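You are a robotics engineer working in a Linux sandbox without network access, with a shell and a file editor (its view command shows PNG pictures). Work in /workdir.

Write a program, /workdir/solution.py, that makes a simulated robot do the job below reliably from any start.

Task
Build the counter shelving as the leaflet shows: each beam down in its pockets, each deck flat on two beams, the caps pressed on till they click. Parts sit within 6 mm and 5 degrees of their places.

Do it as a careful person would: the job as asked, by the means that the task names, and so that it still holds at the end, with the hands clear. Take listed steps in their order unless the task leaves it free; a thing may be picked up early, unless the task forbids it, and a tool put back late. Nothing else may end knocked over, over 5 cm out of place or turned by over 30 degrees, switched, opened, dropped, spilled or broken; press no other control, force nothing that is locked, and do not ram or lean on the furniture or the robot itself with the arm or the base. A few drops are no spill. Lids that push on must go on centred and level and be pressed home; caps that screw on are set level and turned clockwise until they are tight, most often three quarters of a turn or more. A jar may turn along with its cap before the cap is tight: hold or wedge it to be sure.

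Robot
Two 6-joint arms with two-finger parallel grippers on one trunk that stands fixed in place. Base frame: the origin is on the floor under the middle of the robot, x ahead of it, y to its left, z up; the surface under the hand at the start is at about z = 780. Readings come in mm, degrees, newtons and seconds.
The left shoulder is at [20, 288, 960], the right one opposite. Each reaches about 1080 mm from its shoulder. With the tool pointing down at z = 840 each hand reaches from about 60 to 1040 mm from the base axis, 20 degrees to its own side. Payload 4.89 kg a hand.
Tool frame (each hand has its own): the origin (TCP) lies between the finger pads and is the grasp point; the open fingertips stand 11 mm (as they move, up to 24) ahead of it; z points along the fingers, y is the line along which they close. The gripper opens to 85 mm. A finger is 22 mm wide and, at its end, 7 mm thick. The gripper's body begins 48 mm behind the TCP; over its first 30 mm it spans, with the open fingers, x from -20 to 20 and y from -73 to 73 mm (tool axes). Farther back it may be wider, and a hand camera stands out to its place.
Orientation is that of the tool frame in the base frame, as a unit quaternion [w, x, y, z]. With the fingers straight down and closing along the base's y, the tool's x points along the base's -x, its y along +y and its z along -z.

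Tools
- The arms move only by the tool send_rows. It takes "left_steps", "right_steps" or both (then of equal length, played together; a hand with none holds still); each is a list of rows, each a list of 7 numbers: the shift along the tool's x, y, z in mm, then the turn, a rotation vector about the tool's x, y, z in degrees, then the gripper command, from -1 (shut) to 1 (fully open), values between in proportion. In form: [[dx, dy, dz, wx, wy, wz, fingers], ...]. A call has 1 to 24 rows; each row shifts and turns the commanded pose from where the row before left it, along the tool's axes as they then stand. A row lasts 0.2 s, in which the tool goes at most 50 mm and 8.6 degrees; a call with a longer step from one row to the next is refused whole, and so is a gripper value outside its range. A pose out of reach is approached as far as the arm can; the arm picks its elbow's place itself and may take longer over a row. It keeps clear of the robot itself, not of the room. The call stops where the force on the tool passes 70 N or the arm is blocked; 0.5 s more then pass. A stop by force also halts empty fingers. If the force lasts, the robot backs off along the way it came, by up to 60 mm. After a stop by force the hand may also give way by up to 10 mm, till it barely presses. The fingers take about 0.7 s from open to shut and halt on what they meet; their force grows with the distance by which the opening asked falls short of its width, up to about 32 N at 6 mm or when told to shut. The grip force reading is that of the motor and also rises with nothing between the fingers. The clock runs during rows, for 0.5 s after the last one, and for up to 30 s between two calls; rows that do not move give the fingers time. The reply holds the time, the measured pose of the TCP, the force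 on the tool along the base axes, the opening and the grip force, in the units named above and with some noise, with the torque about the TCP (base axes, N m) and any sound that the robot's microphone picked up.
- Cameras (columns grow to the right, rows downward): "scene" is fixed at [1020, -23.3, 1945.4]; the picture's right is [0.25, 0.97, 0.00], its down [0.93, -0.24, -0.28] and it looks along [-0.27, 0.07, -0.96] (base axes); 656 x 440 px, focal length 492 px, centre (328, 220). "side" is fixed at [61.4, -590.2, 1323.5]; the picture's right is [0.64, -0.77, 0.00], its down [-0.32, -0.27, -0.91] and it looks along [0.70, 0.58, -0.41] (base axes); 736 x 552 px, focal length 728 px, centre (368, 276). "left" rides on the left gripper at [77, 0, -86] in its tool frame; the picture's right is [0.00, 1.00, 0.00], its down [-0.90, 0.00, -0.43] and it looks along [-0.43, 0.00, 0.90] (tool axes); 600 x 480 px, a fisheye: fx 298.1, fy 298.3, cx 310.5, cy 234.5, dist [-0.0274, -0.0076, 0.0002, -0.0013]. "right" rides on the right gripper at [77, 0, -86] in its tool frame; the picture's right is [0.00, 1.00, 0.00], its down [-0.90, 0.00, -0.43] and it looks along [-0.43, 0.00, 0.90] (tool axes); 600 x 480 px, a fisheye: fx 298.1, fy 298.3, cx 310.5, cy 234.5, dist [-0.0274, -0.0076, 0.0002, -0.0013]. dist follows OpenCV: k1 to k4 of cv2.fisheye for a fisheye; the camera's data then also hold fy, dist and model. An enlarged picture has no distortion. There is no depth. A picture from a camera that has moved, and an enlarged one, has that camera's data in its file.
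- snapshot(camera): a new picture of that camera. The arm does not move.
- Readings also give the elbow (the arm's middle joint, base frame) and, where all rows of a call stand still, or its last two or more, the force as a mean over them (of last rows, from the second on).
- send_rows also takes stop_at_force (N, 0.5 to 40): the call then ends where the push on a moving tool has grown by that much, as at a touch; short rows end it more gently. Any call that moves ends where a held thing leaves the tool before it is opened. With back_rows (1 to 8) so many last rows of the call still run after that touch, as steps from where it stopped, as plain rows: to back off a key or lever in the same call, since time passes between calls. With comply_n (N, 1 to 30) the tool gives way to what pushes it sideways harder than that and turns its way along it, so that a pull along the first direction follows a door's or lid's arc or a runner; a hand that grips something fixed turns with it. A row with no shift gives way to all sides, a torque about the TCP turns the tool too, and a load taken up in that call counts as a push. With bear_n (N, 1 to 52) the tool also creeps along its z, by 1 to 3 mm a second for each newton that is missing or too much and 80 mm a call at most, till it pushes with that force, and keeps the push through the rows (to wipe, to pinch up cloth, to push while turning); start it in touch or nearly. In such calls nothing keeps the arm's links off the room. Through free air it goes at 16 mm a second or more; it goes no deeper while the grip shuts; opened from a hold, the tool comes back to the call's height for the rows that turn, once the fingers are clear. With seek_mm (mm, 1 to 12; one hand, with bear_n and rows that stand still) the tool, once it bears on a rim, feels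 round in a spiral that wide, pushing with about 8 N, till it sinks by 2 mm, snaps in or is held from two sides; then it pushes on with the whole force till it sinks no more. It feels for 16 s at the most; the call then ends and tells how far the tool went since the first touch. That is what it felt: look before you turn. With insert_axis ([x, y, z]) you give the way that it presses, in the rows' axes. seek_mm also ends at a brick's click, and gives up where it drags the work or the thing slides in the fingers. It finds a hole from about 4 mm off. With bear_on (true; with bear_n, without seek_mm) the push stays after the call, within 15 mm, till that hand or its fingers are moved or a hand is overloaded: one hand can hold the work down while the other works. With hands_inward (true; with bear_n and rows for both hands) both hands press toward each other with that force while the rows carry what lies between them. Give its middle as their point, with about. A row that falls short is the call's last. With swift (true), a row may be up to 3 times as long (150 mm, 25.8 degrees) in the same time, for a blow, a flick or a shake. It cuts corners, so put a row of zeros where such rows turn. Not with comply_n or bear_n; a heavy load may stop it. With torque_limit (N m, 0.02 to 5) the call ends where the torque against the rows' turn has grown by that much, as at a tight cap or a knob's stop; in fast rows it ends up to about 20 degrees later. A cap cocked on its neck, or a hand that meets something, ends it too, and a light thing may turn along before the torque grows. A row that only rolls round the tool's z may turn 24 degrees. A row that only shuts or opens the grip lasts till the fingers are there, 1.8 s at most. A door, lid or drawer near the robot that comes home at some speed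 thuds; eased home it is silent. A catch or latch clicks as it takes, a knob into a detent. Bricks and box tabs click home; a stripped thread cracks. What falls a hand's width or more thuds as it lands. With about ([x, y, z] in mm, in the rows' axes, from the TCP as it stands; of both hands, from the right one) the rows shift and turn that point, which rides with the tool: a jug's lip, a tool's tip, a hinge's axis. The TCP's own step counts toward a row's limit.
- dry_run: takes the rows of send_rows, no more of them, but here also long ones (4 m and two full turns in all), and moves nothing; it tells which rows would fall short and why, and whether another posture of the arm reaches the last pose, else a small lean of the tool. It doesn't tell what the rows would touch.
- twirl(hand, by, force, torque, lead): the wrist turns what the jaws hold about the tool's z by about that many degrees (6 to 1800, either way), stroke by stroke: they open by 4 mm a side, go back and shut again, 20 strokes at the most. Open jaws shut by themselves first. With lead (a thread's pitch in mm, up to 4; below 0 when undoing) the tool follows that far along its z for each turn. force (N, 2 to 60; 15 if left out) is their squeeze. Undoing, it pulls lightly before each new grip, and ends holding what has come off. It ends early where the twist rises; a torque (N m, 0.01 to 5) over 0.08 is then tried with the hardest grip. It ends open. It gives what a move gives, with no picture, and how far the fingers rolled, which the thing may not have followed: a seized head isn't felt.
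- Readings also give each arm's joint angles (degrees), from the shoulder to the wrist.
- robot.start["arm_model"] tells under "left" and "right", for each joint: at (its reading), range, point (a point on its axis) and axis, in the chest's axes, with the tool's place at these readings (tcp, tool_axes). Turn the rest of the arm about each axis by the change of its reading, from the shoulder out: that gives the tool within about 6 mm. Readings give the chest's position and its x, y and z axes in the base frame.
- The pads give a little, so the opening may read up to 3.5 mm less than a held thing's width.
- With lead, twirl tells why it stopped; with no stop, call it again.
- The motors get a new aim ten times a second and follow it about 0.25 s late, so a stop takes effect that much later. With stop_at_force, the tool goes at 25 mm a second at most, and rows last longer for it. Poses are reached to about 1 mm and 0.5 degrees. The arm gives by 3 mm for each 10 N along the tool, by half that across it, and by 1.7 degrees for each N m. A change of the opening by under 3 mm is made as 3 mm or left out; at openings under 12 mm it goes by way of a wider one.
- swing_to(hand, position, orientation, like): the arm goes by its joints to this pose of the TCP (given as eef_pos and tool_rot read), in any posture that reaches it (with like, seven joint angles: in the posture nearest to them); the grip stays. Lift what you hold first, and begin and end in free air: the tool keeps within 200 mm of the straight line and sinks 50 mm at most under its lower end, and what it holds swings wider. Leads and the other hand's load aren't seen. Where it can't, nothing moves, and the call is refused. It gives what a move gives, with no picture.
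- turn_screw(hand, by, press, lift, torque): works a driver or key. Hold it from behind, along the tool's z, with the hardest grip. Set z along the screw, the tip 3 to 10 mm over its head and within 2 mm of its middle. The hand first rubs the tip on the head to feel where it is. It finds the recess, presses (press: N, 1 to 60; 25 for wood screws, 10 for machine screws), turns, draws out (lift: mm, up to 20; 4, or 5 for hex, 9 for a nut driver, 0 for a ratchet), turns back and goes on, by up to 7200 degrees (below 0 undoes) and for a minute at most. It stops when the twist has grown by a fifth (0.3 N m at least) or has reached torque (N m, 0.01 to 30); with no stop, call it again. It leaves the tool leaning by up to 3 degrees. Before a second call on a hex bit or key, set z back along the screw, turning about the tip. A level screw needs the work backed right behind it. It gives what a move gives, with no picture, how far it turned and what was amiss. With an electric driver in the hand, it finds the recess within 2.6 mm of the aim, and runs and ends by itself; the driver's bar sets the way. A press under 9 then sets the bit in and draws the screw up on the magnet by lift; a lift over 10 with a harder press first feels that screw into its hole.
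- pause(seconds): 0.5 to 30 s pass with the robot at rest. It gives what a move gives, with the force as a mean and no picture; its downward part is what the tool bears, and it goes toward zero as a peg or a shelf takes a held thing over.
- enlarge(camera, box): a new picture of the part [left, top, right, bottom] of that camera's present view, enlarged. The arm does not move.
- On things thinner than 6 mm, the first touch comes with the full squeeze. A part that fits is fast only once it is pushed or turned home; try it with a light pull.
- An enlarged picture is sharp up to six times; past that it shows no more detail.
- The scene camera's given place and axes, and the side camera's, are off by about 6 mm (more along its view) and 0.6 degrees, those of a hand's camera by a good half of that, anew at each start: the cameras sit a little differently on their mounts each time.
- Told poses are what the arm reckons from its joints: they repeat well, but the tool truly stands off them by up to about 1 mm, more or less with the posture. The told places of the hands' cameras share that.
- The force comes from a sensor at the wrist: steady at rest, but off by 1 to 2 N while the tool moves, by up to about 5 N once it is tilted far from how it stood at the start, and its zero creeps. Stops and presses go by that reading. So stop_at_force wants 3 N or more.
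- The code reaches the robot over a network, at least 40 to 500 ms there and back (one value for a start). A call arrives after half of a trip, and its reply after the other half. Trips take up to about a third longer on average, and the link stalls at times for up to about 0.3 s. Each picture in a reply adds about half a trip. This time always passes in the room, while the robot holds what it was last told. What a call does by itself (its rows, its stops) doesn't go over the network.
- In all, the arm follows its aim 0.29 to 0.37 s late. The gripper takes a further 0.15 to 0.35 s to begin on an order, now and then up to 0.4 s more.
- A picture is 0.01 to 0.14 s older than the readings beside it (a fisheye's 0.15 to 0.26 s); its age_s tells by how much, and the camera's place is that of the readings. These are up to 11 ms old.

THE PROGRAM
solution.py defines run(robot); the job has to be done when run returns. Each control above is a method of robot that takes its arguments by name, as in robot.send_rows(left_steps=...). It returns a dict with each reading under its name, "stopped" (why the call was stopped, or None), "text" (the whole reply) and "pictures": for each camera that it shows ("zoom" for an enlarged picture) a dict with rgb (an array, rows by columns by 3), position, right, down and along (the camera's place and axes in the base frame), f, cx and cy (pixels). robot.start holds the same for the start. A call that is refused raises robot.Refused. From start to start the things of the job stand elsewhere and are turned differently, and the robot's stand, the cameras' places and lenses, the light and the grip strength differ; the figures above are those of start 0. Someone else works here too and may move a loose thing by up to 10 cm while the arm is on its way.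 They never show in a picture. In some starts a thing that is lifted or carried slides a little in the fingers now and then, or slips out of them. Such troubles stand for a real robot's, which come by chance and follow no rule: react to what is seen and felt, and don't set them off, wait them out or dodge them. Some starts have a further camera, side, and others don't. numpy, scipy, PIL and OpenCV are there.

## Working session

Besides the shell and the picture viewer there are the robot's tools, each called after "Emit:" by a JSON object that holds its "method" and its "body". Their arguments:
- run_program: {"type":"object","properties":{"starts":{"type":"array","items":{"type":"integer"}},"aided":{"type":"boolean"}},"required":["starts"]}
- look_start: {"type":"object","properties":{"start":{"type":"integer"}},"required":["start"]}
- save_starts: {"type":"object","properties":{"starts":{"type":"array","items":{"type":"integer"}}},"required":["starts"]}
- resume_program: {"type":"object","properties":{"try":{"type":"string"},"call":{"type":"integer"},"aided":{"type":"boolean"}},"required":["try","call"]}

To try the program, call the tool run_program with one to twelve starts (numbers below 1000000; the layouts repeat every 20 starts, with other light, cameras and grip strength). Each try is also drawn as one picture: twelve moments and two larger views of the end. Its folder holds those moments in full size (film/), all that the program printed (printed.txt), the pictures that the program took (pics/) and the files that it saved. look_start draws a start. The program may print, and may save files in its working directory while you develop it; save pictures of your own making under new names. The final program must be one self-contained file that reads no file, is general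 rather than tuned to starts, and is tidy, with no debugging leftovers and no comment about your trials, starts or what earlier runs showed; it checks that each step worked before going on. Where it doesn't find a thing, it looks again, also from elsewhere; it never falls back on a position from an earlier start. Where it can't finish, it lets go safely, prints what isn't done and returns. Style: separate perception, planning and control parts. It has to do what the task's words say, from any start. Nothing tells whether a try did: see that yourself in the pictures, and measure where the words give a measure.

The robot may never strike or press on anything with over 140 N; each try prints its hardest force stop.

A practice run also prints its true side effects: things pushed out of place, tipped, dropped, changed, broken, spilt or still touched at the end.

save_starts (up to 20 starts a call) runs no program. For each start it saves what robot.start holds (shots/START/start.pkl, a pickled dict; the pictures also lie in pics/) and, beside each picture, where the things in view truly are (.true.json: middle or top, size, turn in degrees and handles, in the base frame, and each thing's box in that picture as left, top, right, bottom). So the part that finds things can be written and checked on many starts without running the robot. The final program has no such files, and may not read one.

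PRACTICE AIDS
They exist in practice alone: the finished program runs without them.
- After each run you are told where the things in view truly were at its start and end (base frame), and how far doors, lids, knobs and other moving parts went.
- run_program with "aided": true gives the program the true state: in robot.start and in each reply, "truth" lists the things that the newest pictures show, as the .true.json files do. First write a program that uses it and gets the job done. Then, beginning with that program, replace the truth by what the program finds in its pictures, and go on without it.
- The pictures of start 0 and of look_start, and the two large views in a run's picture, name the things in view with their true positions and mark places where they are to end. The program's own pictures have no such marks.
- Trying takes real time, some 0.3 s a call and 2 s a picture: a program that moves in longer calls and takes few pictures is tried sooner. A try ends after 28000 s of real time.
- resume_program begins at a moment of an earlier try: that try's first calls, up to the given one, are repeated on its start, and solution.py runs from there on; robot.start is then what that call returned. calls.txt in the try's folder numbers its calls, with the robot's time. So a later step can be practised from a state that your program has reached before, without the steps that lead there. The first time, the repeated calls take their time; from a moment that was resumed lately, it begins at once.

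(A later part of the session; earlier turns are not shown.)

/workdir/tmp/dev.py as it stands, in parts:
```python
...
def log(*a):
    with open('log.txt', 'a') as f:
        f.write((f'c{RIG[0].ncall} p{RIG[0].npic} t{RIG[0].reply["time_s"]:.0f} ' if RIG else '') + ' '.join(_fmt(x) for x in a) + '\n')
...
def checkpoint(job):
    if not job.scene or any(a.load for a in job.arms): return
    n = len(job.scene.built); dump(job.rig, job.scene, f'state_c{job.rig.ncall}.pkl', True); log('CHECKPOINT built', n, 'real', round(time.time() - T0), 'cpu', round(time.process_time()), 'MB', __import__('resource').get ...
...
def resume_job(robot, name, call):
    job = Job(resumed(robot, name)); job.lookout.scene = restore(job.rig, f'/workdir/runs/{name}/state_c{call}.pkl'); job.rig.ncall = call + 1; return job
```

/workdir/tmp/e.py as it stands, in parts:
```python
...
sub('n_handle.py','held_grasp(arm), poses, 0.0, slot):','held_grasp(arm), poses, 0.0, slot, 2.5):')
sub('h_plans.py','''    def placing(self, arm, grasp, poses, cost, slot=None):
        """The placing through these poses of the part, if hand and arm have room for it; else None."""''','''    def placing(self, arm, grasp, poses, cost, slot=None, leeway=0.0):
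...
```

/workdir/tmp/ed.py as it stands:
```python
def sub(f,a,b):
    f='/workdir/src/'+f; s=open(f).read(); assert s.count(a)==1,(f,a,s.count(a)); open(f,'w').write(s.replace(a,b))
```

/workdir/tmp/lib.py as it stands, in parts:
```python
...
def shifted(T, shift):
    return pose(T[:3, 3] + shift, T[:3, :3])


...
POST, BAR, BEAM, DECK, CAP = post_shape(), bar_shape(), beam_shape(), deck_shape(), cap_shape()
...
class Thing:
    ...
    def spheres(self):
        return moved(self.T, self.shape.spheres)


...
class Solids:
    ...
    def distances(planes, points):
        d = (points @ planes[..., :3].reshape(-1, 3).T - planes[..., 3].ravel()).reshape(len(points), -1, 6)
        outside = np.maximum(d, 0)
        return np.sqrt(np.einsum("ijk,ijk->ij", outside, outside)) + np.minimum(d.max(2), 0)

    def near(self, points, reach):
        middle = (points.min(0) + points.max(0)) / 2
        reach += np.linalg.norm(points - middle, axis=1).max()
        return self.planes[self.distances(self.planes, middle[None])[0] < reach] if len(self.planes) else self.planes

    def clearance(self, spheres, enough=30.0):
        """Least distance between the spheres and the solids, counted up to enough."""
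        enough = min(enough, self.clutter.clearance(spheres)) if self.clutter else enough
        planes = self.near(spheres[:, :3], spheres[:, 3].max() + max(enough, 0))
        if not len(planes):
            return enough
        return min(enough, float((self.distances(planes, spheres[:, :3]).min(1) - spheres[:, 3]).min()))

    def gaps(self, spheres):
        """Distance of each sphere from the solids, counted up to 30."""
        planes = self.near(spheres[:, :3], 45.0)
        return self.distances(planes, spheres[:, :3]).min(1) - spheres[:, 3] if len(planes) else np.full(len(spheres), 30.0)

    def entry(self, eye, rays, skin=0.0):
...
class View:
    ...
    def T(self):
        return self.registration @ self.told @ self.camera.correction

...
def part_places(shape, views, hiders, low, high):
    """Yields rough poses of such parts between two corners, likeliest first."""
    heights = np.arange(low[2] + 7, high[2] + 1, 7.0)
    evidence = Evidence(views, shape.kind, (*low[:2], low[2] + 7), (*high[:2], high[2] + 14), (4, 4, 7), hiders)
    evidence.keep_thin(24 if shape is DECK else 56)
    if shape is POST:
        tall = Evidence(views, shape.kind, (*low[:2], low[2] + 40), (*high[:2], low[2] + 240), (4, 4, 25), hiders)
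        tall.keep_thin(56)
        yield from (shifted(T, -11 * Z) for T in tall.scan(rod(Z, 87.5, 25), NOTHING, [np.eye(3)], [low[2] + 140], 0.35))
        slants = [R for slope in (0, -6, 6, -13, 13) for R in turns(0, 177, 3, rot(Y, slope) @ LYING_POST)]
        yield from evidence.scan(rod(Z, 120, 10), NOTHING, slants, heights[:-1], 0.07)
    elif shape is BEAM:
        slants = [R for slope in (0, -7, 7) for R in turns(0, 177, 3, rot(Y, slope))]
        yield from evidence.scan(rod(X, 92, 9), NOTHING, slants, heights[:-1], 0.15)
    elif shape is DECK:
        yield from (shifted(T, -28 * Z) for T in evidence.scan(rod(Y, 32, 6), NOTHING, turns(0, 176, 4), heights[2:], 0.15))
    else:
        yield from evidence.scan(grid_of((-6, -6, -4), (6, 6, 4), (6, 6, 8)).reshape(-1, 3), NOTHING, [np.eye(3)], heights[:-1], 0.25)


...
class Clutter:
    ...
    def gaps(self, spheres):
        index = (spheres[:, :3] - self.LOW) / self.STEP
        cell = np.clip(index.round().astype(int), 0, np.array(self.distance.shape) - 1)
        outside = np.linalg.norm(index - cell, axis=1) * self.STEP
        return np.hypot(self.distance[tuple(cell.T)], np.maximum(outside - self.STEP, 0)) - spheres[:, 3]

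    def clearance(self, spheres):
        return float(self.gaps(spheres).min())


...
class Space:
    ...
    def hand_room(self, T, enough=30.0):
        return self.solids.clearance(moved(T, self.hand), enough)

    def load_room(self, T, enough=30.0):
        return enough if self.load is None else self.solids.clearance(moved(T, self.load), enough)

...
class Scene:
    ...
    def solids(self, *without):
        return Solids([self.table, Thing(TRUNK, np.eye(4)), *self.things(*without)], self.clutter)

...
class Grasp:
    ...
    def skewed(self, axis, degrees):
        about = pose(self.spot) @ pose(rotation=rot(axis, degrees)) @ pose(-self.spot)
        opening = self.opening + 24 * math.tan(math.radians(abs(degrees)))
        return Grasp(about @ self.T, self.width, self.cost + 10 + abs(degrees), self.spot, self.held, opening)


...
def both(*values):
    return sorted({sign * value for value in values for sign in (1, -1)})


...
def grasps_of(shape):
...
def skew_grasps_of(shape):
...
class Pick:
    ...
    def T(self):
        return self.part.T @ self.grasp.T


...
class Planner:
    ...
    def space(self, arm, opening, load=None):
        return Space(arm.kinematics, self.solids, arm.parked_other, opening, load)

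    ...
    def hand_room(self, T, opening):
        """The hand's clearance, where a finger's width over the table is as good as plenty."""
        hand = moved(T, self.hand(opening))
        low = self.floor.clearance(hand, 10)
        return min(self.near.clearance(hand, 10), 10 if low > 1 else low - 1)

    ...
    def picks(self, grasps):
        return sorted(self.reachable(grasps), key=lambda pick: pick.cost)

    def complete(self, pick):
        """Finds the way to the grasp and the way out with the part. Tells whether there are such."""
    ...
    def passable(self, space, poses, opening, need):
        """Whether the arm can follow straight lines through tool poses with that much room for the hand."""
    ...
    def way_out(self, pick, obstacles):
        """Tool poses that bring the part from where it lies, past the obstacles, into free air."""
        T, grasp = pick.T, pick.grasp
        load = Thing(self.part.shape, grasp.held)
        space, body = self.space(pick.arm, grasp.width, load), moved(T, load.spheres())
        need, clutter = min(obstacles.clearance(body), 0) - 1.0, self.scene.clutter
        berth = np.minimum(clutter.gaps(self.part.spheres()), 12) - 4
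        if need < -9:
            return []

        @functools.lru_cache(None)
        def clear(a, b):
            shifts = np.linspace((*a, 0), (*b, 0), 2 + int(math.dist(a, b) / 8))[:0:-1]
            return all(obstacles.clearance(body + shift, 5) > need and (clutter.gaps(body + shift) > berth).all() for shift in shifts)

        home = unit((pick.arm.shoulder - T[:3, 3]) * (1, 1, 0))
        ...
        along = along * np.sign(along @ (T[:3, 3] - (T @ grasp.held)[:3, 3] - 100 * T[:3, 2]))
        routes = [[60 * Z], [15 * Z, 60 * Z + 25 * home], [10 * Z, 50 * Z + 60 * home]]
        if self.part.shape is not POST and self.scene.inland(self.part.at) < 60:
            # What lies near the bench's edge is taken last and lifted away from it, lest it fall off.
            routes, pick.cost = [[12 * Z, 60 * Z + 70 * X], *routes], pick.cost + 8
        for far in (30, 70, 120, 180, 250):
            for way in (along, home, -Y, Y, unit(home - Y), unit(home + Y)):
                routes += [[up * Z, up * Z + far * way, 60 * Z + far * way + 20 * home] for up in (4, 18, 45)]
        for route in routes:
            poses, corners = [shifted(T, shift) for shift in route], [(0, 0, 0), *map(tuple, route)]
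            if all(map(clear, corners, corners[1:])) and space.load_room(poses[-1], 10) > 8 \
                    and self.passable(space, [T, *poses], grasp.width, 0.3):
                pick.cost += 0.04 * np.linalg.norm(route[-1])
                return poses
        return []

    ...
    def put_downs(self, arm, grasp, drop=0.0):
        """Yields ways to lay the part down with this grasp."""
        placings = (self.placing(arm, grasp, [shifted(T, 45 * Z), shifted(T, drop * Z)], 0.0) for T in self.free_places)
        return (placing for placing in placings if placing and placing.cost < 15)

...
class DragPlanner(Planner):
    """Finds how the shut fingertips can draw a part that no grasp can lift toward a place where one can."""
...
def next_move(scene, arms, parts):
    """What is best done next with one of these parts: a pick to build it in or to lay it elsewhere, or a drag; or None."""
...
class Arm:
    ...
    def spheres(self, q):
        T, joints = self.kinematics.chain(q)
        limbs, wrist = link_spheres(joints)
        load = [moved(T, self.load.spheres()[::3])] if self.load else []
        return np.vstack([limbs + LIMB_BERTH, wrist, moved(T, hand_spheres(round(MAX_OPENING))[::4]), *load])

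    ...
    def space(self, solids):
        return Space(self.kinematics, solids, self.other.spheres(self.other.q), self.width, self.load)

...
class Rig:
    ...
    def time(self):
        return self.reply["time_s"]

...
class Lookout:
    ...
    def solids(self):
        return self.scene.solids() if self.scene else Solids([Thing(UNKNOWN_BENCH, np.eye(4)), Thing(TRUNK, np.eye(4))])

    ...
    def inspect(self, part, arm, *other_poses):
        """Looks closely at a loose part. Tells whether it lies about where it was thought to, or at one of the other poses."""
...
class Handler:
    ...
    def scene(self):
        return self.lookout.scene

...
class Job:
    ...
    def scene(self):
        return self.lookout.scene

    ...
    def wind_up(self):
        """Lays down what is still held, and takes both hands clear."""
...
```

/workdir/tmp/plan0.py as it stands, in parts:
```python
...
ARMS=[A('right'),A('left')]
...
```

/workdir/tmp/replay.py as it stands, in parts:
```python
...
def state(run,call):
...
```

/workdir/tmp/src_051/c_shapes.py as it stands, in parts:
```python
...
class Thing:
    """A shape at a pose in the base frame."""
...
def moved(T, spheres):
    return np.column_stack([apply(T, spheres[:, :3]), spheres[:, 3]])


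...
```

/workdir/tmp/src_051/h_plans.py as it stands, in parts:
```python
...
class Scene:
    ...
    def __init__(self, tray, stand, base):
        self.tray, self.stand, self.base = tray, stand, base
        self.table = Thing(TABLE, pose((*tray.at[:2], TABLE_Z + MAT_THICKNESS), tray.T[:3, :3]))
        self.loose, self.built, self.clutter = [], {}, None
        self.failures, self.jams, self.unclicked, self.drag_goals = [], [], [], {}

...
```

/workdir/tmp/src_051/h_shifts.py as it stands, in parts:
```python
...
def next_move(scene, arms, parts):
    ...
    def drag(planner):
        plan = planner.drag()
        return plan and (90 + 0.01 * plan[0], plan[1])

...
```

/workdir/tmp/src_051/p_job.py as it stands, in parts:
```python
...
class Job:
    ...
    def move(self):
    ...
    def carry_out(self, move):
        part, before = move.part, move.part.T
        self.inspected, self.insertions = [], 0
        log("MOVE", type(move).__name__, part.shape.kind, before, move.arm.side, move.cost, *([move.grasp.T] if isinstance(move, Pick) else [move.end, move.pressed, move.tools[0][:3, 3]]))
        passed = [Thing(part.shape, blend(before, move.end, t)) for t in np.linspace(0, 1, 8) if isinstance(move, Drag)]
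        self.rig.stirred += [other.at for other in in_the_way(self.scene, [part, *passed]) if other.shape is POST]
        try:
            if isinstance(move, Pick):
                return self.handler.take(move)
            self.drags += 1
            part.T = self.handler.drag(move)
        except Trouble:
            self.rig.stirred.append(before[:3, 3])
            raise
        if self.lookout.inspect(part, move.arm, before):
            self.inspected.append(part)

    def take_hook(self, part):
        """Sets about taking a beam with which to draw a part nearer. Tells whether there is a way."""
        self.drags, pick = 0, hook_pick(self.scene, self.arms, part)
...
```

View /workdir/tmp/o.png

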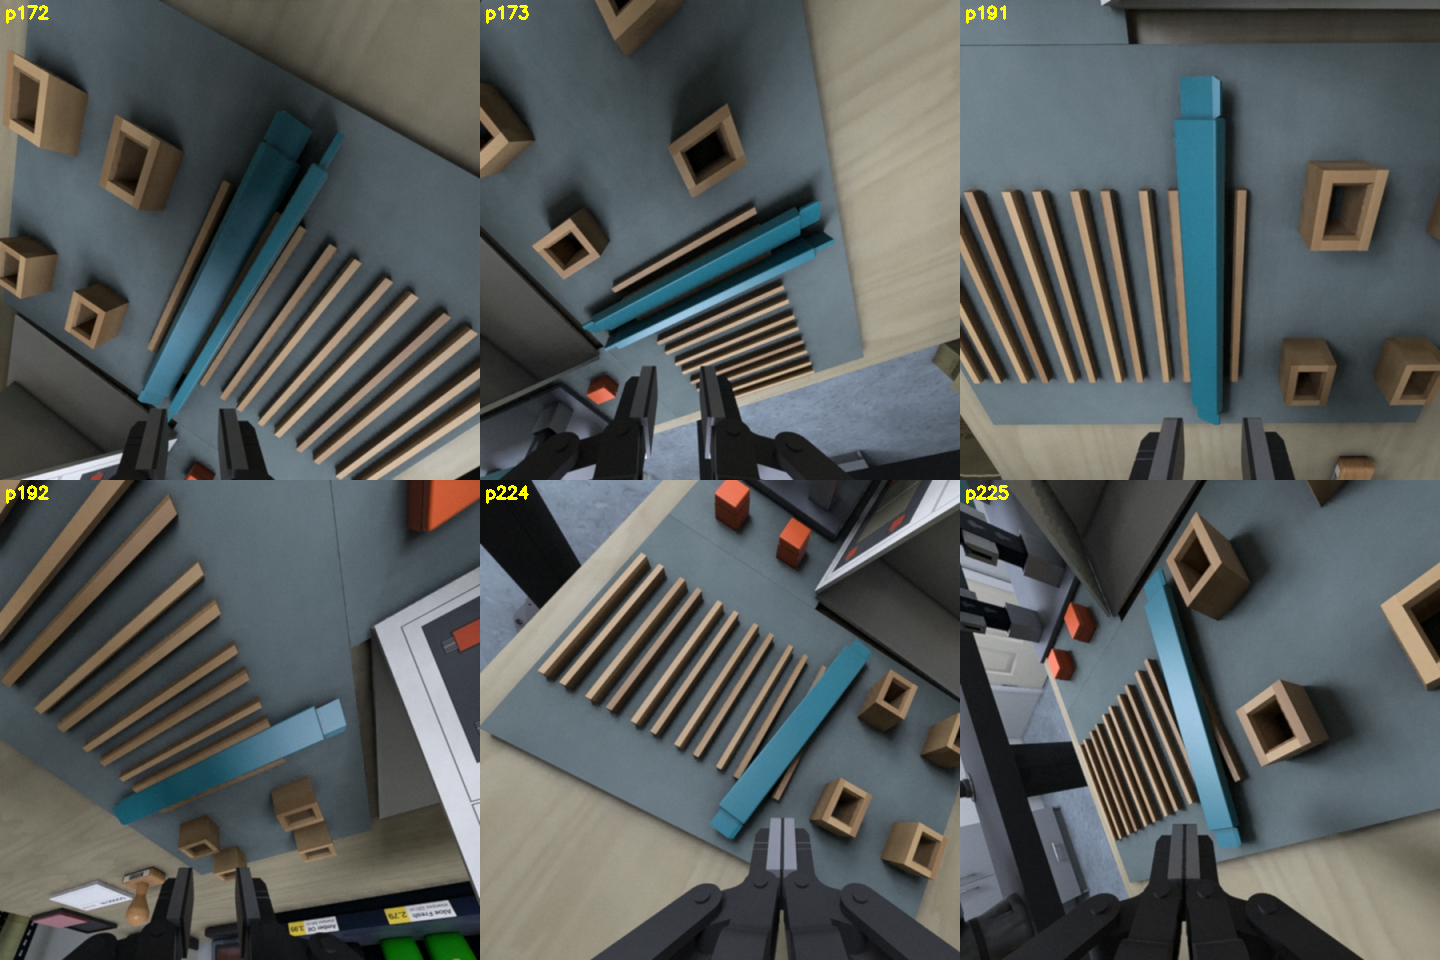

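```bash
cd /workdir/tmp; export OMP_NUM_THREADS=1; cat > edit1.py <<'E'
from ed import sub
sub('h_plans.py', '''        need, clutter = min(obstacles.clearance(body), 0) - 1.0, self.scene.clutter
''', '''        need, clutter = min(obstacles.gaps(body).min(), 0) - 1.0, self.scene.clutter
''')
sub('h_plans.py', '''        def clear(a, b):
            shifts = np.linspace((*a, 0), (*b, 0), 2 + int(math.dist(a, b) / 8))[:0:-1]
            return all(obstacles.clearance(body + shift, 5) > need and (clutter.gaps(body + shift) > berth).all() for shift in shifts)
''', '''        def clear(a, b, wary):
            shifts = np.linspace((*a, 0), (*b, 0), 2 + int(math.dist(a, b) / 8))[:0:-1]
            return all((not wary or (clutter.gaps(body + shift) > berth).all()) and obstacles.gaps(body + shift, 5).min() > need for shift in shifts)
''')
sub('h_plans.py', '''        for route in routes:
            poses, corners = [shifted(T, shift) for shift in route], [(0, 0, 0), *map(tuple, route)]
            if all(map(clear, corners, corners[1:])) and space.load_room(poses[-1], 10) > 8 \\
                    and self.passable(space, [T, *poses], grasp.width, 0.3):
                pick.cost += 0.04 * np.linalg.norm(route[-1])
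                return poses
''', '''        # The clutter's bounds reach well above it, so as a last resort the part goes straight up through them.
        for route, wary in [*((route, True) for route in routes), ([70 * Z], False), ([110 * Z], False)]:
            poses, corners = [shifted(T, shift) for shift in route], [(0, 0, 0), *map(tuple, route)]
            if all(clear(a, b, wary) for a, b in zip(corners, corners[1:])) and space.load_room(poses[-1], 10) > 8 \\
                    and self.passable(space, [T, *poses], grasp.width, 0.3):
                pick.cost += 0.04 * np.linalg.norm(route[-1]) + 20 * (not wary)
                return poses
''')
sub('c_shapes.py', '''    def gaps(self, spheres):
        """Distance of each sphere from the solids, counted up to 30."""
        planes = self.near(spheres[:, :3], 45.0)
        return self.distances(planes, spheres[:, :3]).min(1) - spheres[:, 3] if len(planes) else np.full(len(spheres), 30.0)
''', '''    def gaps(self, spheres, enough=30.0):
        """Distance of each sphere from the things alone, counted up to enough."""
        planes = self.near(spheres[:, :3], enough + 15)
        return self.distances(planes, spheres[:, :3]).min(1) - spheres[:, 3] if len(planes) else np.full(len(spheres), enough)
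''')
sub('h_plans.py', '''    elif shape is DECK:
        skews =''', '''    elif shape is BEAM:
        skews = [g.skewed(X, degrees) for g in grasps_of(shape) for degrees in both(18, 34) if abs(g.spot[0]) < 50]
    elif shape is DECK:
        skews =''')
E
cat ed.py; python3 edit1.py; cat data.py | head -20; cat lib.py | head -20
```

```text
def sub(f,a,b):
    f='/workdir/src/'+f; s=open(f).read(); assert s.count(a)==1,(f,a,s.count(a)); open(f,'w').write(s.replace(a,b))
import os,sys,glob,json,pickle,time
os.system('/workdir/tmp/lib.sh'); sys.path.insert(0,'/workdir/tmp')
from lib import *
from mont import mont
np.set_printoptions(precision=2,suppress=True,linewidth=170)
def folder(k): return sorted(glob.glob(f'/workdir/runs/0[01][09]_start{k}/survey.pkl'))[-1][:-11]
def pic(f):
    p=json.load(open(f.replace('.png','.json'))); p['rgb']=cv2.imread(f)[:,:,::-1].copy(); return p
KS=list(range(20))
def load(k,cal=True):
    d=folder(k)
    cams={n:Camera(pic(f'{d}/pics/000_{n}.png')) for n in('right','left')}
    meta=pickle.load(open(d+'/survey.pkl','rb'))
    views=[View(pic(f),cams[s],[Thing(hand_shape(85),T) for T in Ts],o) for f,(s,o,Ts) in zip(sorted(glob.glob(d+'/pics/*zoom.png')),meta)]
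    truth={}
    for t in pickle.load(open(d+'/truth.pkl','rb')):
        for x in t or []: truth[(x['name'],tuple(x['centre']))]=x
    if cal:
        f=f'/workdir/tmp/cal/{k}.pkl'
        if not os.path.exists(f):
import contextlib
import copy
import functools
import heapq
import itertools
import math

import cv2
import numpy as np
from scipy import ndimage, optimize, spatial
from scipy.spatial.transform import Rotation


# ---------------------------------------------------------------- geometry

X, Y, Z = np.eye(3)
inv = np.linalg.inv


def unit(v):
```

```bash
cd /workdir/tmp; export OMP_NUM_THREADS=1; cat > u7.py <<'E'
from replay import *
def show(run,call,shape):
    sc,cams=state(run,call)
    parts=[p for p in sc.loose if p.shape is shape]
    t0=time.time(); m=next_move(sc,ARMS,parts)
    print(run,call,[vec(p.T) for p in parts],'\n   ',m and (type(m).__name__,m.arm.side,round(m.cost,1),*( [vec(m.end),m.pressed] if isinstance(m,Drag) else [vec(m.grasp.T),vec(m.T),m.opening,[(P-m.T)[:3,3] for P in m.lifts]])),round(time.time()-t0,1))
print(len(skew_grasps_of(BEAM)))
show('051_start216',257,POST)
show('046_start196',224,POST)
for c in (490,514,531,548,565,600): show('051_start211',c,BEAM)
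for c in (643,665,682,700): show('046_start196',c,BEAM)
show('046_start199',633,BEAM)
E
python3 u7.py
```

```text
2240
051_start216 257 [array([ 866.21, -590.06,  795.51,   85.15,   34.25,   34.35])] 
    ('Pick', 'right', np.float64(28.4), array([ -0.  ,  16.43, -21.68,  80.18,  80.18, -61.52]), array([ 851.17, -574.43,  811.92,  -65.05, -152.78,   -8.6 ]), 36, [array([ 0.,  0., 70.])]) 0.9
046_start196 224 [array([ 866.27, -590.3 ,  796.32,  -44.09,  101.35, -103.73])] 
    ('Pick', 'right', np.float64(28.4), array([  0.  , -16.43, -21.68, -80.18,  80.18,  61.52]), array([ 851.91, -574.01,  812.71,  -65.25, -151.48,   -4.25]), 36, [array([ 0.,  0., 70.])]) 0.6
051_start211 490 [array([ 767.04, -276.75,  797.43,  -92.42,  -92.31,   51.72]), array([ 746.53, -278.9 ,  799.36,   -0.87,   -0.93,   90.11])] 
    ('Pick', 'right', np.float64(24.3), array([   9.98,    0.  ,   25.89,   -0.  , -156.  ,   -0.  ]), array([ 745.99, -268.94,  825.25,  114.39, -114.64,   25.47]), 24, [array([ 0.,  0., 60.])]) 1.9
051_start211 514 [array([ 767.19, -277.76,  797.83,  -92.35,  -92.57,   50.76])] 
    ('Drag', 'right', np.float64(90.2), array([ 736.84, -438.25,  797.83,  -98.61,  -83.2 ,   45.62]), np.True_) 8.1
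051_start211 531 [array([ 767.16, -279.14,  797.11,  -88.58,  -88.79,   54.18])] 
    ('Drag', 'right', np.float64(90.2), array([ 752.68, -445.52,  797.11,  -68.66, -112.11,   68.48]), np.True_) 14.1
051_start211 548 [array([ 766.6 , -279.21,  796.58,  -89.82,  -89.79,   53.6 ])] 
    ('Drag', 'right', np.float64(90.2), array([ 736.25, -439.7 ,  796.58,  -95.82,  -80.63,   48.17]), np.True_) 13.5
051_start211 565 [array([ 766.55, -279.57,  796.92,  -87.48,  -87.49,   55.76])] 
    ('Drag', 'right', np.float64(90.2), array([ 736.23, -440.06,  796.92,  -93.3 ,  -78.51,   50.07]), np.True_) 14.2
051_start211 600 [array([ 766.76, -280.21,  796.54,  -93.71,  -93.75,   49.52])] 
    ('Drag', 'right', np.float64(90.2), array([ 752.26, -446.61,  796.54,  -72.42, -117.94,   62.28]), np.True_) 7.3
046_start196 643 [array([ 642.84, -279.91,  786.24,  -69.34,  -70.39,   71.26])] 
    ('Drag', 'right', np.float64(90.4), array([ 642.82, -489.91,  786.23,  -69.34,  -70.39,   71.26]), np.True_) 3.2
046_start196 665 [array([ 638.29, -280.76,  789.17,  -89.93,  -90.53,   52.16])] 
    ('Drag', 'right', np.float64(90.4), array([ 638.27, -490.76,  789.17,  -89.93,  -90.53,   52.16]), np.True_) 8.8
046_start196 682 [array([ 636.9 , -280.51,  788.6 ,  -87.97,  -88.33,   54.22])] 
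    ('Drag', 'right', np.float64(90.3), array([ 636.87, -490.51,  788.59,  -87.95,  -88.36,   54.24]), np.True_) 8.1
046_start196 700 [array([ 633.  , -280.33,  783.75,  -71.64,  -72.22,   67.56])] 
    ('Drag', 'right', np.float64(90.2), array([ 632.99, -460.33,  783.75,  -71.64,  -72.22,   67.56]), np.True_) 3.5
046_start199 633 [array([ 582.06, -280.42,  783.11,   63.33,   62.64,   72.73])] 
    ('Drag', 'right', np.float64(90.2), array([ 582.16, -460.42,  783.11,   63.33,   62.64,   72.73]), np.True_) 4.2
```

```bash
cd /workdir/tmp; export OMP_NUM_THREADS=1; cat > u8.py <<'E'
from replay import *
for run,c in (('051_start211',514),('051_start211',565),('046_start196',665)):
    sc,cams=state(run,c)
    p=[p for p in sc.loose if p.shape is BEAM][0]; pl=DragPlanner(sc,p,ARMS)
    print(run,c,'axes',p.T[:3,:3].round(2).tolist(),'gap',pl.solids.gaps(p.spheres()).min())
    for name,gs in (('plain',grasps_of(BEAM)),('skew',skew_grasps_of(BEAM))):
        a=pl.picks(gs); print(name,len(a))
        for x in a[:8]:
            body=moved(x.T,Thing(BEAM,x.grasp.held).spheres())
            print('  ',x.arm.side,round(x.cost),x.grasp.width,vec(x.grasp.T),'z',x.T[:3,2].round(2),'need',pl.solids.gaps(body).min().round(1),'down',any(pl.put_downs(x.arm,x.grasp)),pl.complete(x))
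    rooms=sorted((round(pl.hand_room(p.T@g.T,g.width),1),round(pl.hand_room(p.T@g.T,g.opening-8),1),g.width,(p.T@g.T)[2,2].round(2)) for g in skew_grasps_of(BEAM) if (p.T@g.T)[2,2]<-0.3)[::-1]
    print(rooms[:12])
E
python3 u8.py; sed -n '/^BEAM = /,/^DECK/p;/^TRAY/,/^MATS/p' ../src/c_shapes.py
```

```text
051_start211 514 axes [[-0.0, 0.54, -0.84], [1.0, 0.0, -0.0], [0.0, -0.84, -0.54]] gap -0.7588970283822709
plain 0
skew 26
   right 75 22 [   9.9   -20.07  -13.53   31.14  -77.89 -146.48] z [-0.02 -0.41 -0.91] need -2.6 down True True
   right 75 22 [ -9.9  -20.07 -13.53  31.14  77.89 146.48] z [-0.02  0.41 -0.91] need -2.6 down True True
   right 75 22 [ -9.9  -20.07 -13.53 -55.15  22.05 -11.72] z [-0.02  0.41 -0.91] need -2.6 down True True
   right 77 22 [  21.9   -20.07  -13.53   31.14  -77.89 -146.48] z [-0.02 -0.41 -0.91] need -2.6 down True True
   right 77 22 [  2.1  -20.07 -13.53  31.14  77.89 146.48] z [-0.02  0.41 -0.91] need -2.6 down True True
   right 77 22 [  2.1  -20.07 -13.53 -55.15  22.05 -11.72] z [-0.02  0.41 -0.91] need -2.6 down True True
   right 77 22 [  -2.1   -20.07  -13.53   31.14  -77.89 -146.48] z [-0.02 -0.41 -0.91] need -2.6 down True True
   right 77 22 [-21.9  -20.07 -13.53  31.14  77.89 146.48] z [-0.02  0.41 -0.91] need -2.6 down True True
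[(0.6, 3.1, 22, np.float64(-0.91)), (0.6, 3.1, 22, np.float64(-0.91)), (0.6, 3.1, 22, np.float64(-0.91)), (0.6, 3.1, 22, np.float64(-0.91)), (0.6, 3.1, 22, np.float64(-0.91)), (0.6, 3.1, 22, np.float64(-0.91)), (0.6, 2.2, 22, np.float64(-0.91)), (0.5, 3.1, 22, np.float64(-0.91)), (0.5, 3.1, 22, np.float64(-0.91)), (0.5, 3.1, 22, np.float64(-0.91)), (0.5, 3.1, 22, np.float64(-0.91)), (0.5, 3.1, 22, np.float64(-0.91))]
051_start211 565 axes [[-0.0, 0.43, -0.9], [1.0, -0.0, -0.0], [-0.0, -0.9, -0.43]] gap -1.5085528843483655
plain 0
skew 47
   right 72 22 [ -5.06 -19.56 -13.19  16.11  81.51 153.3 ] z [-0.15  0.2  -0.97] need -4.6 down True True
   right 72 22 [ -5.06 -19.56 -13.19 -55.79  11.03  -5.86] z [-0.15  0.2  -0.97] need -4.6 down True True
   right 72 22 [ -9.9  -20.07 -13.53  31.14  77.89 146.48] z [-0.14  0.4  -0.9 ] need -4.6 down True True
   right 72 22 [ -9.9  -20.07 -13.53 -55.15  22.05 -11.72] z [-0.14  0.4  -0.9 ] need -4.6 down True True
   right 72 22 [   9.9   -20.07  -13.53   31.14  -77.89 -146.48] z [-0.14 -0.41 -0.9 ] need -4.6 down True True
   right 72 22 [   5.06  -19.56  -13.19   16.11  -81.51 -153.3 ] z [-0.15 -0.21 -0.97] need -4.6 down True True
   right 72 22 [  5.06 -19.56 -13.19 -55.79 -11.03   5.86] z [-0.15 -0.21 -0.97] need -4.6 down True True
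   right 74 22 [-17.06 -19.56 -13.19  16.11  81.51 153.3 ] z [-0.15  0.2  -0.97] need -4.6 down True True
[(1.0, 0.7, 22, np.float64(-0.9)), (1.0, 0.7, 22, np.float64(-0.9)), (1.0, 0.7, 22, np.float64(-0.9)), (1.0, 0.7, 22, np.float64(-0.9)), (1.0, 0.7, 22, np.float64(-0.9)), (1.0, 0.7, 22, np.float64(-0.9)), (1.0, 0.7, 22, np.float64(-0.9)), (1.0, 0.7, 22, np.float64(-0.9)), (1.0, 0.7, 22, np.float64(-0.9)), (1.0, 0.7, 22, np.float64(-0.9)), (1.0, 0.7, 22, np.float64(-0.9)), (1.0, 0.7, 22, np.float64(-0.9))]
046_start196 665 axes [[-0.0, 0.49, -0.87], [1.0, 0.01, 0.01], [0.01, -0.87, -0.49]] gap 0.1424370626618714
plain 0
skew 56
   right 58 22 [   9.9   -23.02   -7.48   28.13  -96.14 -132.32] z [ 0.18 -0.4  -0.9 ] need -2.0 down True True
   left 58 22 [   9.9   -23.02   -7.48   28.13  -96.14 -132.32] z [ 0.18 -0.4  -0.9 ] need -2.0 down True True
   right 58 22 [  9.9  -23.02  -7.48 -70.89 -20.74  15.07] z [ 0.18 -0.4  -0.9 ] need -2.0 down True True
   left 58 22 [  9.9  -23.02  -7.48 -70.89 -20.74  15.07] z [ 0.18 -0.4  -0.9 ] need -2.0 down True True
   right 59 22 [   5.06  -22.43   -7.29   14.65 -101.29 -139.42] z [ 0.19 -0.2  -0.96] need -2.0 down True True
   left 59 22 [   5.06  -22.43   -7.29   14.65 -101.29 -139.42] z [ 0.19 -0.2  -0.96] need -2.0 down True False
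   right 59 22 [  5.06 -22.43  -7.29 -71.72 -10.38   7.54] z [ 0.19 -0.2  -0.96] need -2.0 down True True
   left 59 22 [  5.06 -22.43  -7.29 -71.72 -10.38   7.54] z [ 0.19 -0.2  -0.96] need -2.0 down True False
[(1.0, -2.1, 22, np.float64(-0.9)), (1.0, -2.1, 22, np.float64(-0.9)), (1.0, -2.2, 22, np.float64(-0.89)), (1.0, -2.2, 22, np.float64(-0.89)), (1.0, -2.3, 22, np.float64(-0.9)), (1.0, -2.3, 22, np.float64(-0.9)), (1.0, -2.4, 22, np.float64(-0.9)), (1.0, -2.4, 22, np.float64(-0.9)), (1.0, -2.5, 22, np.float64(-0.89)), (1.0, -2.5, 22, np.float64(-0.89)), (1.0, -2.5, 22, np.float64(-0.9)), (1.0, -2.5, 22, np.float64(-0.9))]
```

```bash
cd /workdir/tmp; export OMP_NUM_THREADS=1; cat > edit2.py <<'E'
from ed import sub
sub('h_plans.py', "self.failures, self.jams, self.unclicked, self.drag_goals = [], [], [], {}", "self.failures, self.jams, self.unmoved, self.unclicked, self.drag_goals = [], [], [], [], {}")
sub('h_shifts.py', "return plan and (90 + 0.01 * plan[0], plan[1])", "return plan and (90 + 0.01 * plan[0] + 16 * scene.unmoved.count(planner.part), plan[1])")
sub('p_job.py', '''        if self.lookout.inspect(part, move.arm, before):
            self.inspected.append(part)
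''', '''        if self.lookout.inspect(part, move.arm, before):
            self.inspected.append(part)
            if math.dist(part.at, before[:3, 3]) < 4:
                self.scene.unmoved.append(part)
''')
E
python3 edit2.py; cat dev.py; cat e44.py; cat e45.py; cat build.sh
```

```text
import pickle, os, time
LOG = []
def _fmt(v):
    if isinstance(v, np.ndarray) and v.ndim == 0: v = float(v)
    if isinstance(v, np.ndarray) and v.shape == (4, 4): return _fmt(np.r_[v[:3, 3], turn_of(v[:3, :3])])
    if isinstance(v, (np.ndarray, list, tuple)): return '[' + ' '.join(_fmt(x) for x in v) + ']'
    if isinstance(v, (float, np.floating)): return f'{v:.2f}' if abs(v) < 10 else f'{v:.1f}'
    return str(v)
RIG = []
def log(*a):
    with open('log.txt', 'a') as f:
        f.write((f'c{RIG[0].ncall} p{RIG[0].npic} t{RIG[0].reply["time_s"]:.0f} ' if RIG else '') + ' '.join(_fmt(x) for x in a) + '\n')
_init, _call, _pic = Rig.__init__, Rig.call, Rig.picture
def _i(s, robot):
    s.ncall = s.npic = 0
    _init(s, robot); RIG[:] = [s]
def _c(s, control, **k):
    s.ncall += 1; r = _call(s, control, **k)
    extra = [l[:130] for l in r['text'].split('\n') if not l.startswith(('time_s', 'left', 'right', 'chest')) and 'as much as was asked' not in l]
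    if extra: log('   reply', extra, [k for k in r if not k.startswith(('time_s', 'left', 'right', 'chest', 'stopped', 'text', 'pictures'))])
    return r
def _p(s, name, crop):
    s.ncall += 1; s.npic += 1; v = _pic(s, name, crop)
    pickle.dump((name, v.opening, [b.T for b in v.blockers], [a.width for a in s.arms.values()], JOB and JOB[0].scene and brief(JOB[0])), open(f'v{s.npic:03d}.pkl', 'wb'))
    return v
JOB = []
def brief(job):
    sc = job.scene
    return {'things': [t and (t.shape.kind, t.T) for t in [sc.tray, sc.stand, sc.base] + sc.loose], 'built': [((s.shape.kind, s.i, s.j, s.level), t.T) for s, t in sc.built.items()],
            'held': [(a.load.shape.kind, a.held().T) for a in job.arms if a.load]}
_jinit = Job.__init__
def _j(s, rig): _jinit(s, rig); JOB[:] = [s]
Job.__init__ = _j
Rig.__init__, Rig.call, Rig.picture = _i, _c, _p
SHAPES = {s.kind: s for s in (POST, BEAM, DECK, CAP, BASE, TRAY, STAND)}
def dump(rig, scene, name='state.pkl', clutter=False):
    pickle.dump({'cams': {n: (c.correction, c.table_tone) for n, c in rig.cameras.items()},
                 'things': [t and (t.shape.kind, t.T) for t in [scene.tray, scene.stand, scene.base] + scene.loose],
                 'built': [((s.shape.kind, s.i, s.j, s.level), t.T) for s, t in scene.built.items()],
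                 'clutter': scene.clutter.distance.astype(np.float16) if clutter else None}, open(name, 'wb'))
def restore(rig, name, first=None):
    d = pickle.load(open(name, 'rb'))
    for n, (c, t) in d['cams'].items():
        if rig and n in rig.cameras: rig.cameras[n].correction, rig.cameras[n].table_tone = c, t
    th = [t and Thing(SHAPES[t[0]], t[1]) for t in d['things']]
    sc = Scene(*th[:3]); sc.loose = th[3:]
    for t in sc.loose:
        if t.shape is BEAM and t.T[2, 2] < -0.7: pass
    sc.clutter = Clutter.__new__(Clutter)
    sc.clutter.distance = (pickle.load(open(first, 'rb')) if first else d)['clutter'].astype(np.float32); sc.clutter.taken = sc.clutter.distance < 0; sc.clutter.leave_out(sc.things())
    sc.built = {Slot(SHAPES[k], i, j, l): Thing(SHAPES[k], T) for (k, i, j, l), T in d['built']}
    for t in sc.things(): t.T = pose(t.at, Rotation.from_matrix(t.T[:3, :3]).as_matrix())
    return sc
def resumed(robot, name):
    import json
    first = pickle.load(open('/workdir/shots/0/start.pkl', 'rb')); d = '/workdir/shots/' + name.split('start')[1] + '/pics/000_'
    st = dict(robot.pause(seconds=0.5)); st['arm_model'] = robot.start.get('arm_model', first['arm_model'])
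    st['pictures'] = {n: dict(json.load(open(d + n + '.json')), rgb=cv2.imread(d + n + '.png')) for n in ('left', 'right', 'scene')}
    robot.start = st
    return Rig(robot)
def checkpoint(job):
    if not job.scene or any(a.load for a in job.arms): return
    n = len(job.scene.built); dump(job.rig, job.scene, f'state_c{job.rig.ncall}.pkl', True); log('CHECKPOINT built', n, 'real', round(time.time() - T0), 'cpu', round(time.process_time()), 'MB', __import__('resource').getrusage(0).ru_maxrss // 1024)
T0 = time.time()
def resume_job(robot, name, call):
    job = Job(resumed(robot, name)); job.lookout.scene = restore(job.rig, f'/workdir/runs/{name}/state_c{call}.pkl'); job.rig.ncall = call + 1; return job
def run(robot):
    job = resume_job(robot, '046_start196', 643)
    job.build()
    job.wind_up()
    print([str(s) for s in job.undone()])
def run(robot):
    job = Job(Rig(robot))
    job.move()
    sc = job.scene
    decks = sorted((p for p in sc.loose if p.shape is DECK), key=lambda p: -p.at[0])
    beam = min((p for p in sc.loose if p.shape is BEAM), key=lambda p: p.at[0])
    def finish():
        for _ in range(3):
            arm = next((a for a in job.arms if a.load), None)
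            if arm:
                try: job.deliver(arm)
                except Trouble as t: log('TROUBLE', t)
    for part, least in ((decks[0], 52), (decks[1], 52), (decks[0], 38), (beam, 0)):
        try:
            job.lookout.inspect(part, min(job.arms, key=lambda a: np.linalg.norm(a.shoulder - part.at))) if part in sc.loose else None
            if part not in sc.loose:
                part = max((p for p in sc.loose if p.shape is DECK), key=lambda p: p.at[0]); job.lookout.inspect(part, job.arms[1])
            grasps = [g for g in skew_grasps_of(DECK) if g.cost > least and g.T[2, 2] > -0.75] if least else grasps_of(BEAM)
            plan = Planner(sc, part, job.arms).removal(grasps)
            log('PLAN', plan and plan[0], plan and [P[:3, 3] - plan[1].T[:3, 3] for P in plan[1].lifts], plan and plan[1].opening)
            if plan: job.carry_out(plan[1]); finish()
        except Trouble as t:
            log('TROUBLE', t)
    job.wind_up()
#!/bin/bash
# usage: build.sh extra.py ...   (concatenates src + extras into solution.py)
cd /workdir; cat src/*.py "$@" > solution.py; python3 -m py_compile solution.py
```

Emit:
{"method": "save_starts", "body": {"starts": [211]}}

```text
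shots/211: start.pkl, pics/000_scene.true.json, pics/000_right.true.json, pics/000_left.true.json, pics/000_side.true.json
```

```bash
cd /workdir; cat > tmp/e46.py <<'E'
def run(robot):
    job = resume_job(robot, '051_start211', 514)
    beam = [p for p in job.scene.loose if p.shape is BEAM][0]
    job.scene.unmoved += [beam] * 2
    n = len(job.scene.built)
    for _ in range(9):
        if len(job.scene.built) > n: break
        try: job.move()
        except Trouble as t: log('TROUBLE', t); job.inspected = []
        checkpoint(job)
    job.wind_up()
E
tmp/build.sh tmp/dev.py tmp/e46.py
```

```text
(no output)
```

Emit:
{"method": "resume_program", "body": {"try": "051_start211", "call": 514}}

```text
start 211: the program ran to its end; ended at 1239 s after 83 calls; force stops 0; side effects: none; picture: runs/053_start211/film.png
truly, at the start (base frame, mm): shelving post middle [735.0, -232.0, 821.0], turned 93.0 degrees; shelving post middle [998.0, -196.0, 787.0], turned 19.0 degrees; shelving post middle [951.0, -247.0, 905.0], turned 103.0 degrees; shelving post middle [925.0, -378.0, 795.0], turned -96.0 degrees; shelving beam middle [768.0, -277.0, 798.0], turned -90.0 degrees; shelving beam middle [747.0, -279.0, 799.0], turned -90.0 degrees; shelving beam middle [714.0, -280.0, 799.0], turned -90.0 degrees; shelving beam middle [681.0, -280.0, 799.0], turned -90.0 degrees; shelving beam middle [648.0, -280.0, 799.0], turned -90.0 degrees; shelving beam middle [571.0, -274.0, 786.0], turned -81.0 degrees; shelving deck middle [649.0, 374.0, 806.0], turned -90.0 degrees; shelving deck middle [759.0, 375.0, 806.0], turned -89.0 degrees; shelving deck middle [947.0, 408.0, 803.0], turned -151.0 degrees; post cap middle [621.0, 249.0, 797.0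], turned -87.0 degrees; post cap middle [685.0, 249.0, 797.0], turned 15.0 degrees; post cap middle [636.0, -132.0, 797.0], turned -90.0 degrees
truly, at the end (base frame, mm): shelving post middle [695.0, -61.0, 921.0], turned -91.0 degrees; shelving post middle [615.0, -61.0, 921.0], turned -91.0 degrees; shelving post middle [697.0, 158.0, 921.0], turned 90.0 degrees; shelving post middle [617.0, 159.0, 921.0], turned 89.0 degrees; shelving beam middle [616.0, 50.0, 1016.0], turned -91.0 degrees; shelving beam middle [696.0, 48.0, 1019.0], turned 89.0 degrees; shelving beam middle [616.0, 49.0, 944.0], turned -91.0 degrees; shelving beam middle [696.0, 48.0, 944.0], turned -91.0 degrees; shelving beam middle [616.0, 49.0, 869.0], turned 89.0 degrees; shelving beam middle [696.0, 49.0, 869.0], turned 89.0 degrees; shelving deck middle [649.0, 374.0, 806.0], turned -90.0 degrees; shelving deck middle [656.0, 48.0, 967.0], turned -91.0 degrees; shelving deck middle [656.0, 49.0, 892.0], turned -91.0 degrees; post cap middle [621.0, 249.0, 797.0], turned -87.0 degrees; post cap middle [685.0, 249.0, 797.0], turned 15.0 degrees; post cap middle [636.0, -132.0, 797.0], turned -90.0 degrees
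```

```bash
cd /workdir; cut -c1-200 runs/053_start211/log.txt | grep -v "  post"
```

```text
c519 p2 t1095 inspect beam [767.2 -277.8 797.8] [0.71 0.69 0.68] [[0.87 0.93] [0.86 0.94] [0.86 0.93]]
c519 p2 t1095 MOVE Drag beam [767.3 -277.5 797.0 -92.0 -91.9 51.6] right 122.3 [702.1 -438.0 797.0 -104.0 -72.2 40.7] True [762.7 -336.4 826.7]
c526 p3 t1114 touch True [-0.05 -0.11 -1.62] [-1.00 -0.30 -0.20]
c527 p3 t1115   drag 0 [-0.05 -0.31 -1.92] [-3.50 -2.60 8.40]
c528 p3 t1117   drag 1 [-7.55 -12.8 -5.12] [-0.50 0.40 -0.60]
c529 p3 t1119   drag 2 [-13.9 -26.1 -7.82] [-0.50 0.30 -1.10]
c530 p3 t1121   drag 3 [-21.6 -39.0 -10.7] [0.40 0.00 -0.60]
c536 p5 t1131 inspect beam [756.4 -304.2 797.0] [0.06 0.07 0.16 0.59] [[2.34 7.83] [8.56 11.5] [25.0 76.5] [28.7 22.2]]
c536 p5 t1131 CHECKPOINT built 11 real 1462 cpu 20 MB 187
c536 p5 t1131 MOVE Pick beam [768.0 -278.0 797.1 -76.4 -76.4 64.6] right 1.52 [75.1 -23.6 0.00 -89.6 -9.42 9.42]
c541 p6 t1142 glance 0.58 48.5 [-0.96 -0.09 -0.20] 0.13
c543 p6 t1146 approach None [-0.15 0.09 0.34 -0.08 -0.09 -0.05] [-0.50 -0.40 -0.30]
c544 p6 t1148 shut 11.2 22 [-4.70 -2.20 15.3] 35.7
c548 p6 t1156 TROUBLE the fingers didn't shut on a beam
c548 p6 t1156 CHECKPOINT built 11 real 1495 cpu 20 MB 187
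c548 p6 t1156 stirred [768.0 -278.0]
c558 p11 t1174 inspect beam [767.1 -278.1 796.9] [0.34 -0.01 0.66] [[3.13 167.2] [9.36 11.1] [2.91 98.3]]
c558 p11 t1174 MOVE Pick beam [765.6 -278.9 799.3 -1.09 -1.27 89.6] right 12.3 [9.98 0.00 25.9 -0.00 -156.0 -0.00]
c562 p12 t1186 glance 0.78 68.1 [0.40 0.03 0.16] 0.13
c564 p12 t1190 approach None [-0.83 -0.45 0.17 0.04 0.12 -0.50] [-0.90 -0.40 -1.00]
c565 p12 t1192 shut 7.90 8 [-0.80 -0.40 -0.90] 35.9
c566 p12 t1195 lifted 7.90 [-1.00 -1.00 -1.90]
c567 p13 t1195 load 1 False 0.75 48.6 [0.08 0.47 -0.11 -0.02 -0.00 -0.38]
c567 p13 t1195 INSERT front beam of level 3 0.00
c569 p13 t1204 watched True [-288.0 96.6 120.6]
c571 p15 t1204 shelving 0.70 425.0 [-0.27 0.83 -0.37 -0.06 0.09 0.08]
c571 p15 t1204 shelving 0.76 650.5 [0.02 -0.42 1.38 0.01 0.08 -0.22]
c571 p15 t1204 load 2 True 0.78 137.5 [-0.19 -0.44 -1.57 -0.27 0.14 -0.07]
c571 p15 t1204 align [2.35 2.41 2.92] 0.54 False
c574 p17 t1206 shelving 0.70 424.5 [-0.34 -0.05 -0.28 -0.02 0.06 -0.03]
c574 p17 t1206 shelving 0.75 662.9 [0.26 -0.34 1.68 0.03 0.05 -0.21]
c574 p17 t1206 load 2 True 0.75 132.2 [-0.16 0.18 0.03 -0.35 0.01 -0.08]
c574 p17 t1206 align [-0.18 0.39 0.03] 0.67 False
c579 p20 t1211 shelving 0.63 369.8 [0.47 -0.05 0.08 -0.01 -0.03 -0.17]
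c579 p20 t1211 shelving 0.74 677.1 [-0.22 -0.35 1.55 0.03 0.06 -0.04]
c579 p20 t1211 load 3 True 0.70 133.6 [0.55 -0.04 0.86 -0.16 -0.13 0.17]
c579 p20 t1211 align [0.39 -1.10 -0.70] 0.56 False
c587 p23 t1220 shelving 0.67 285.2 [-0.08 -0.29 0.37 -0.00 -0.08 0.00]
c587 p23 t1220 shelving 0.74 669.2 [-0.18 0.05 1.53 0.05 0.06 -0.02]
c587 p23 t1220 load 3 True 0.75 137.3 [-0.96 0.48 -0.23 -0.15 0.24 0.06]
c587 p23 t1220 align [0.24 1.03 0.54] 0.37 False
c589 p23 t1226 descend 6 True [0.88 -0.18 -3.08] [-0.90 -0.70 0.40] [-0.02 -0.11 0.08]
c591 p25 t1226 shelving 0.65 221.1 [0.63 -0.26 -0.51 0.04 -0.01 0.01]
c591 p25 t1226 shelving 0.74 712.3 [-0.61 0.18 1.82 0.00 0.14 -0.04]
c591 p25 t1226 load 2 True 0.80 119.4 [-0.00 -0.39 -0.67 -0.18 -0.13 0.14]
c591 p25 t1226   then -3.25
c595 p27 t1230 shelving 0.68 257.0 [-0.22 0.02 0.01 -0.04 -0.04 0.03]
c595 p27 t1230 shelving 0.75 732.7 [-0.40 0.19 1.88 0.03 0.09 -0.11]
c595 p27 t1230 SEATED front beam of level 3 0.81 139.4 [0.00 -0.09 -3.38 -0.02 -0.10 -0.09]
c595 p27 t1230 CHECKPOINT built 12 real 1637 cpu 28 MB 187
```

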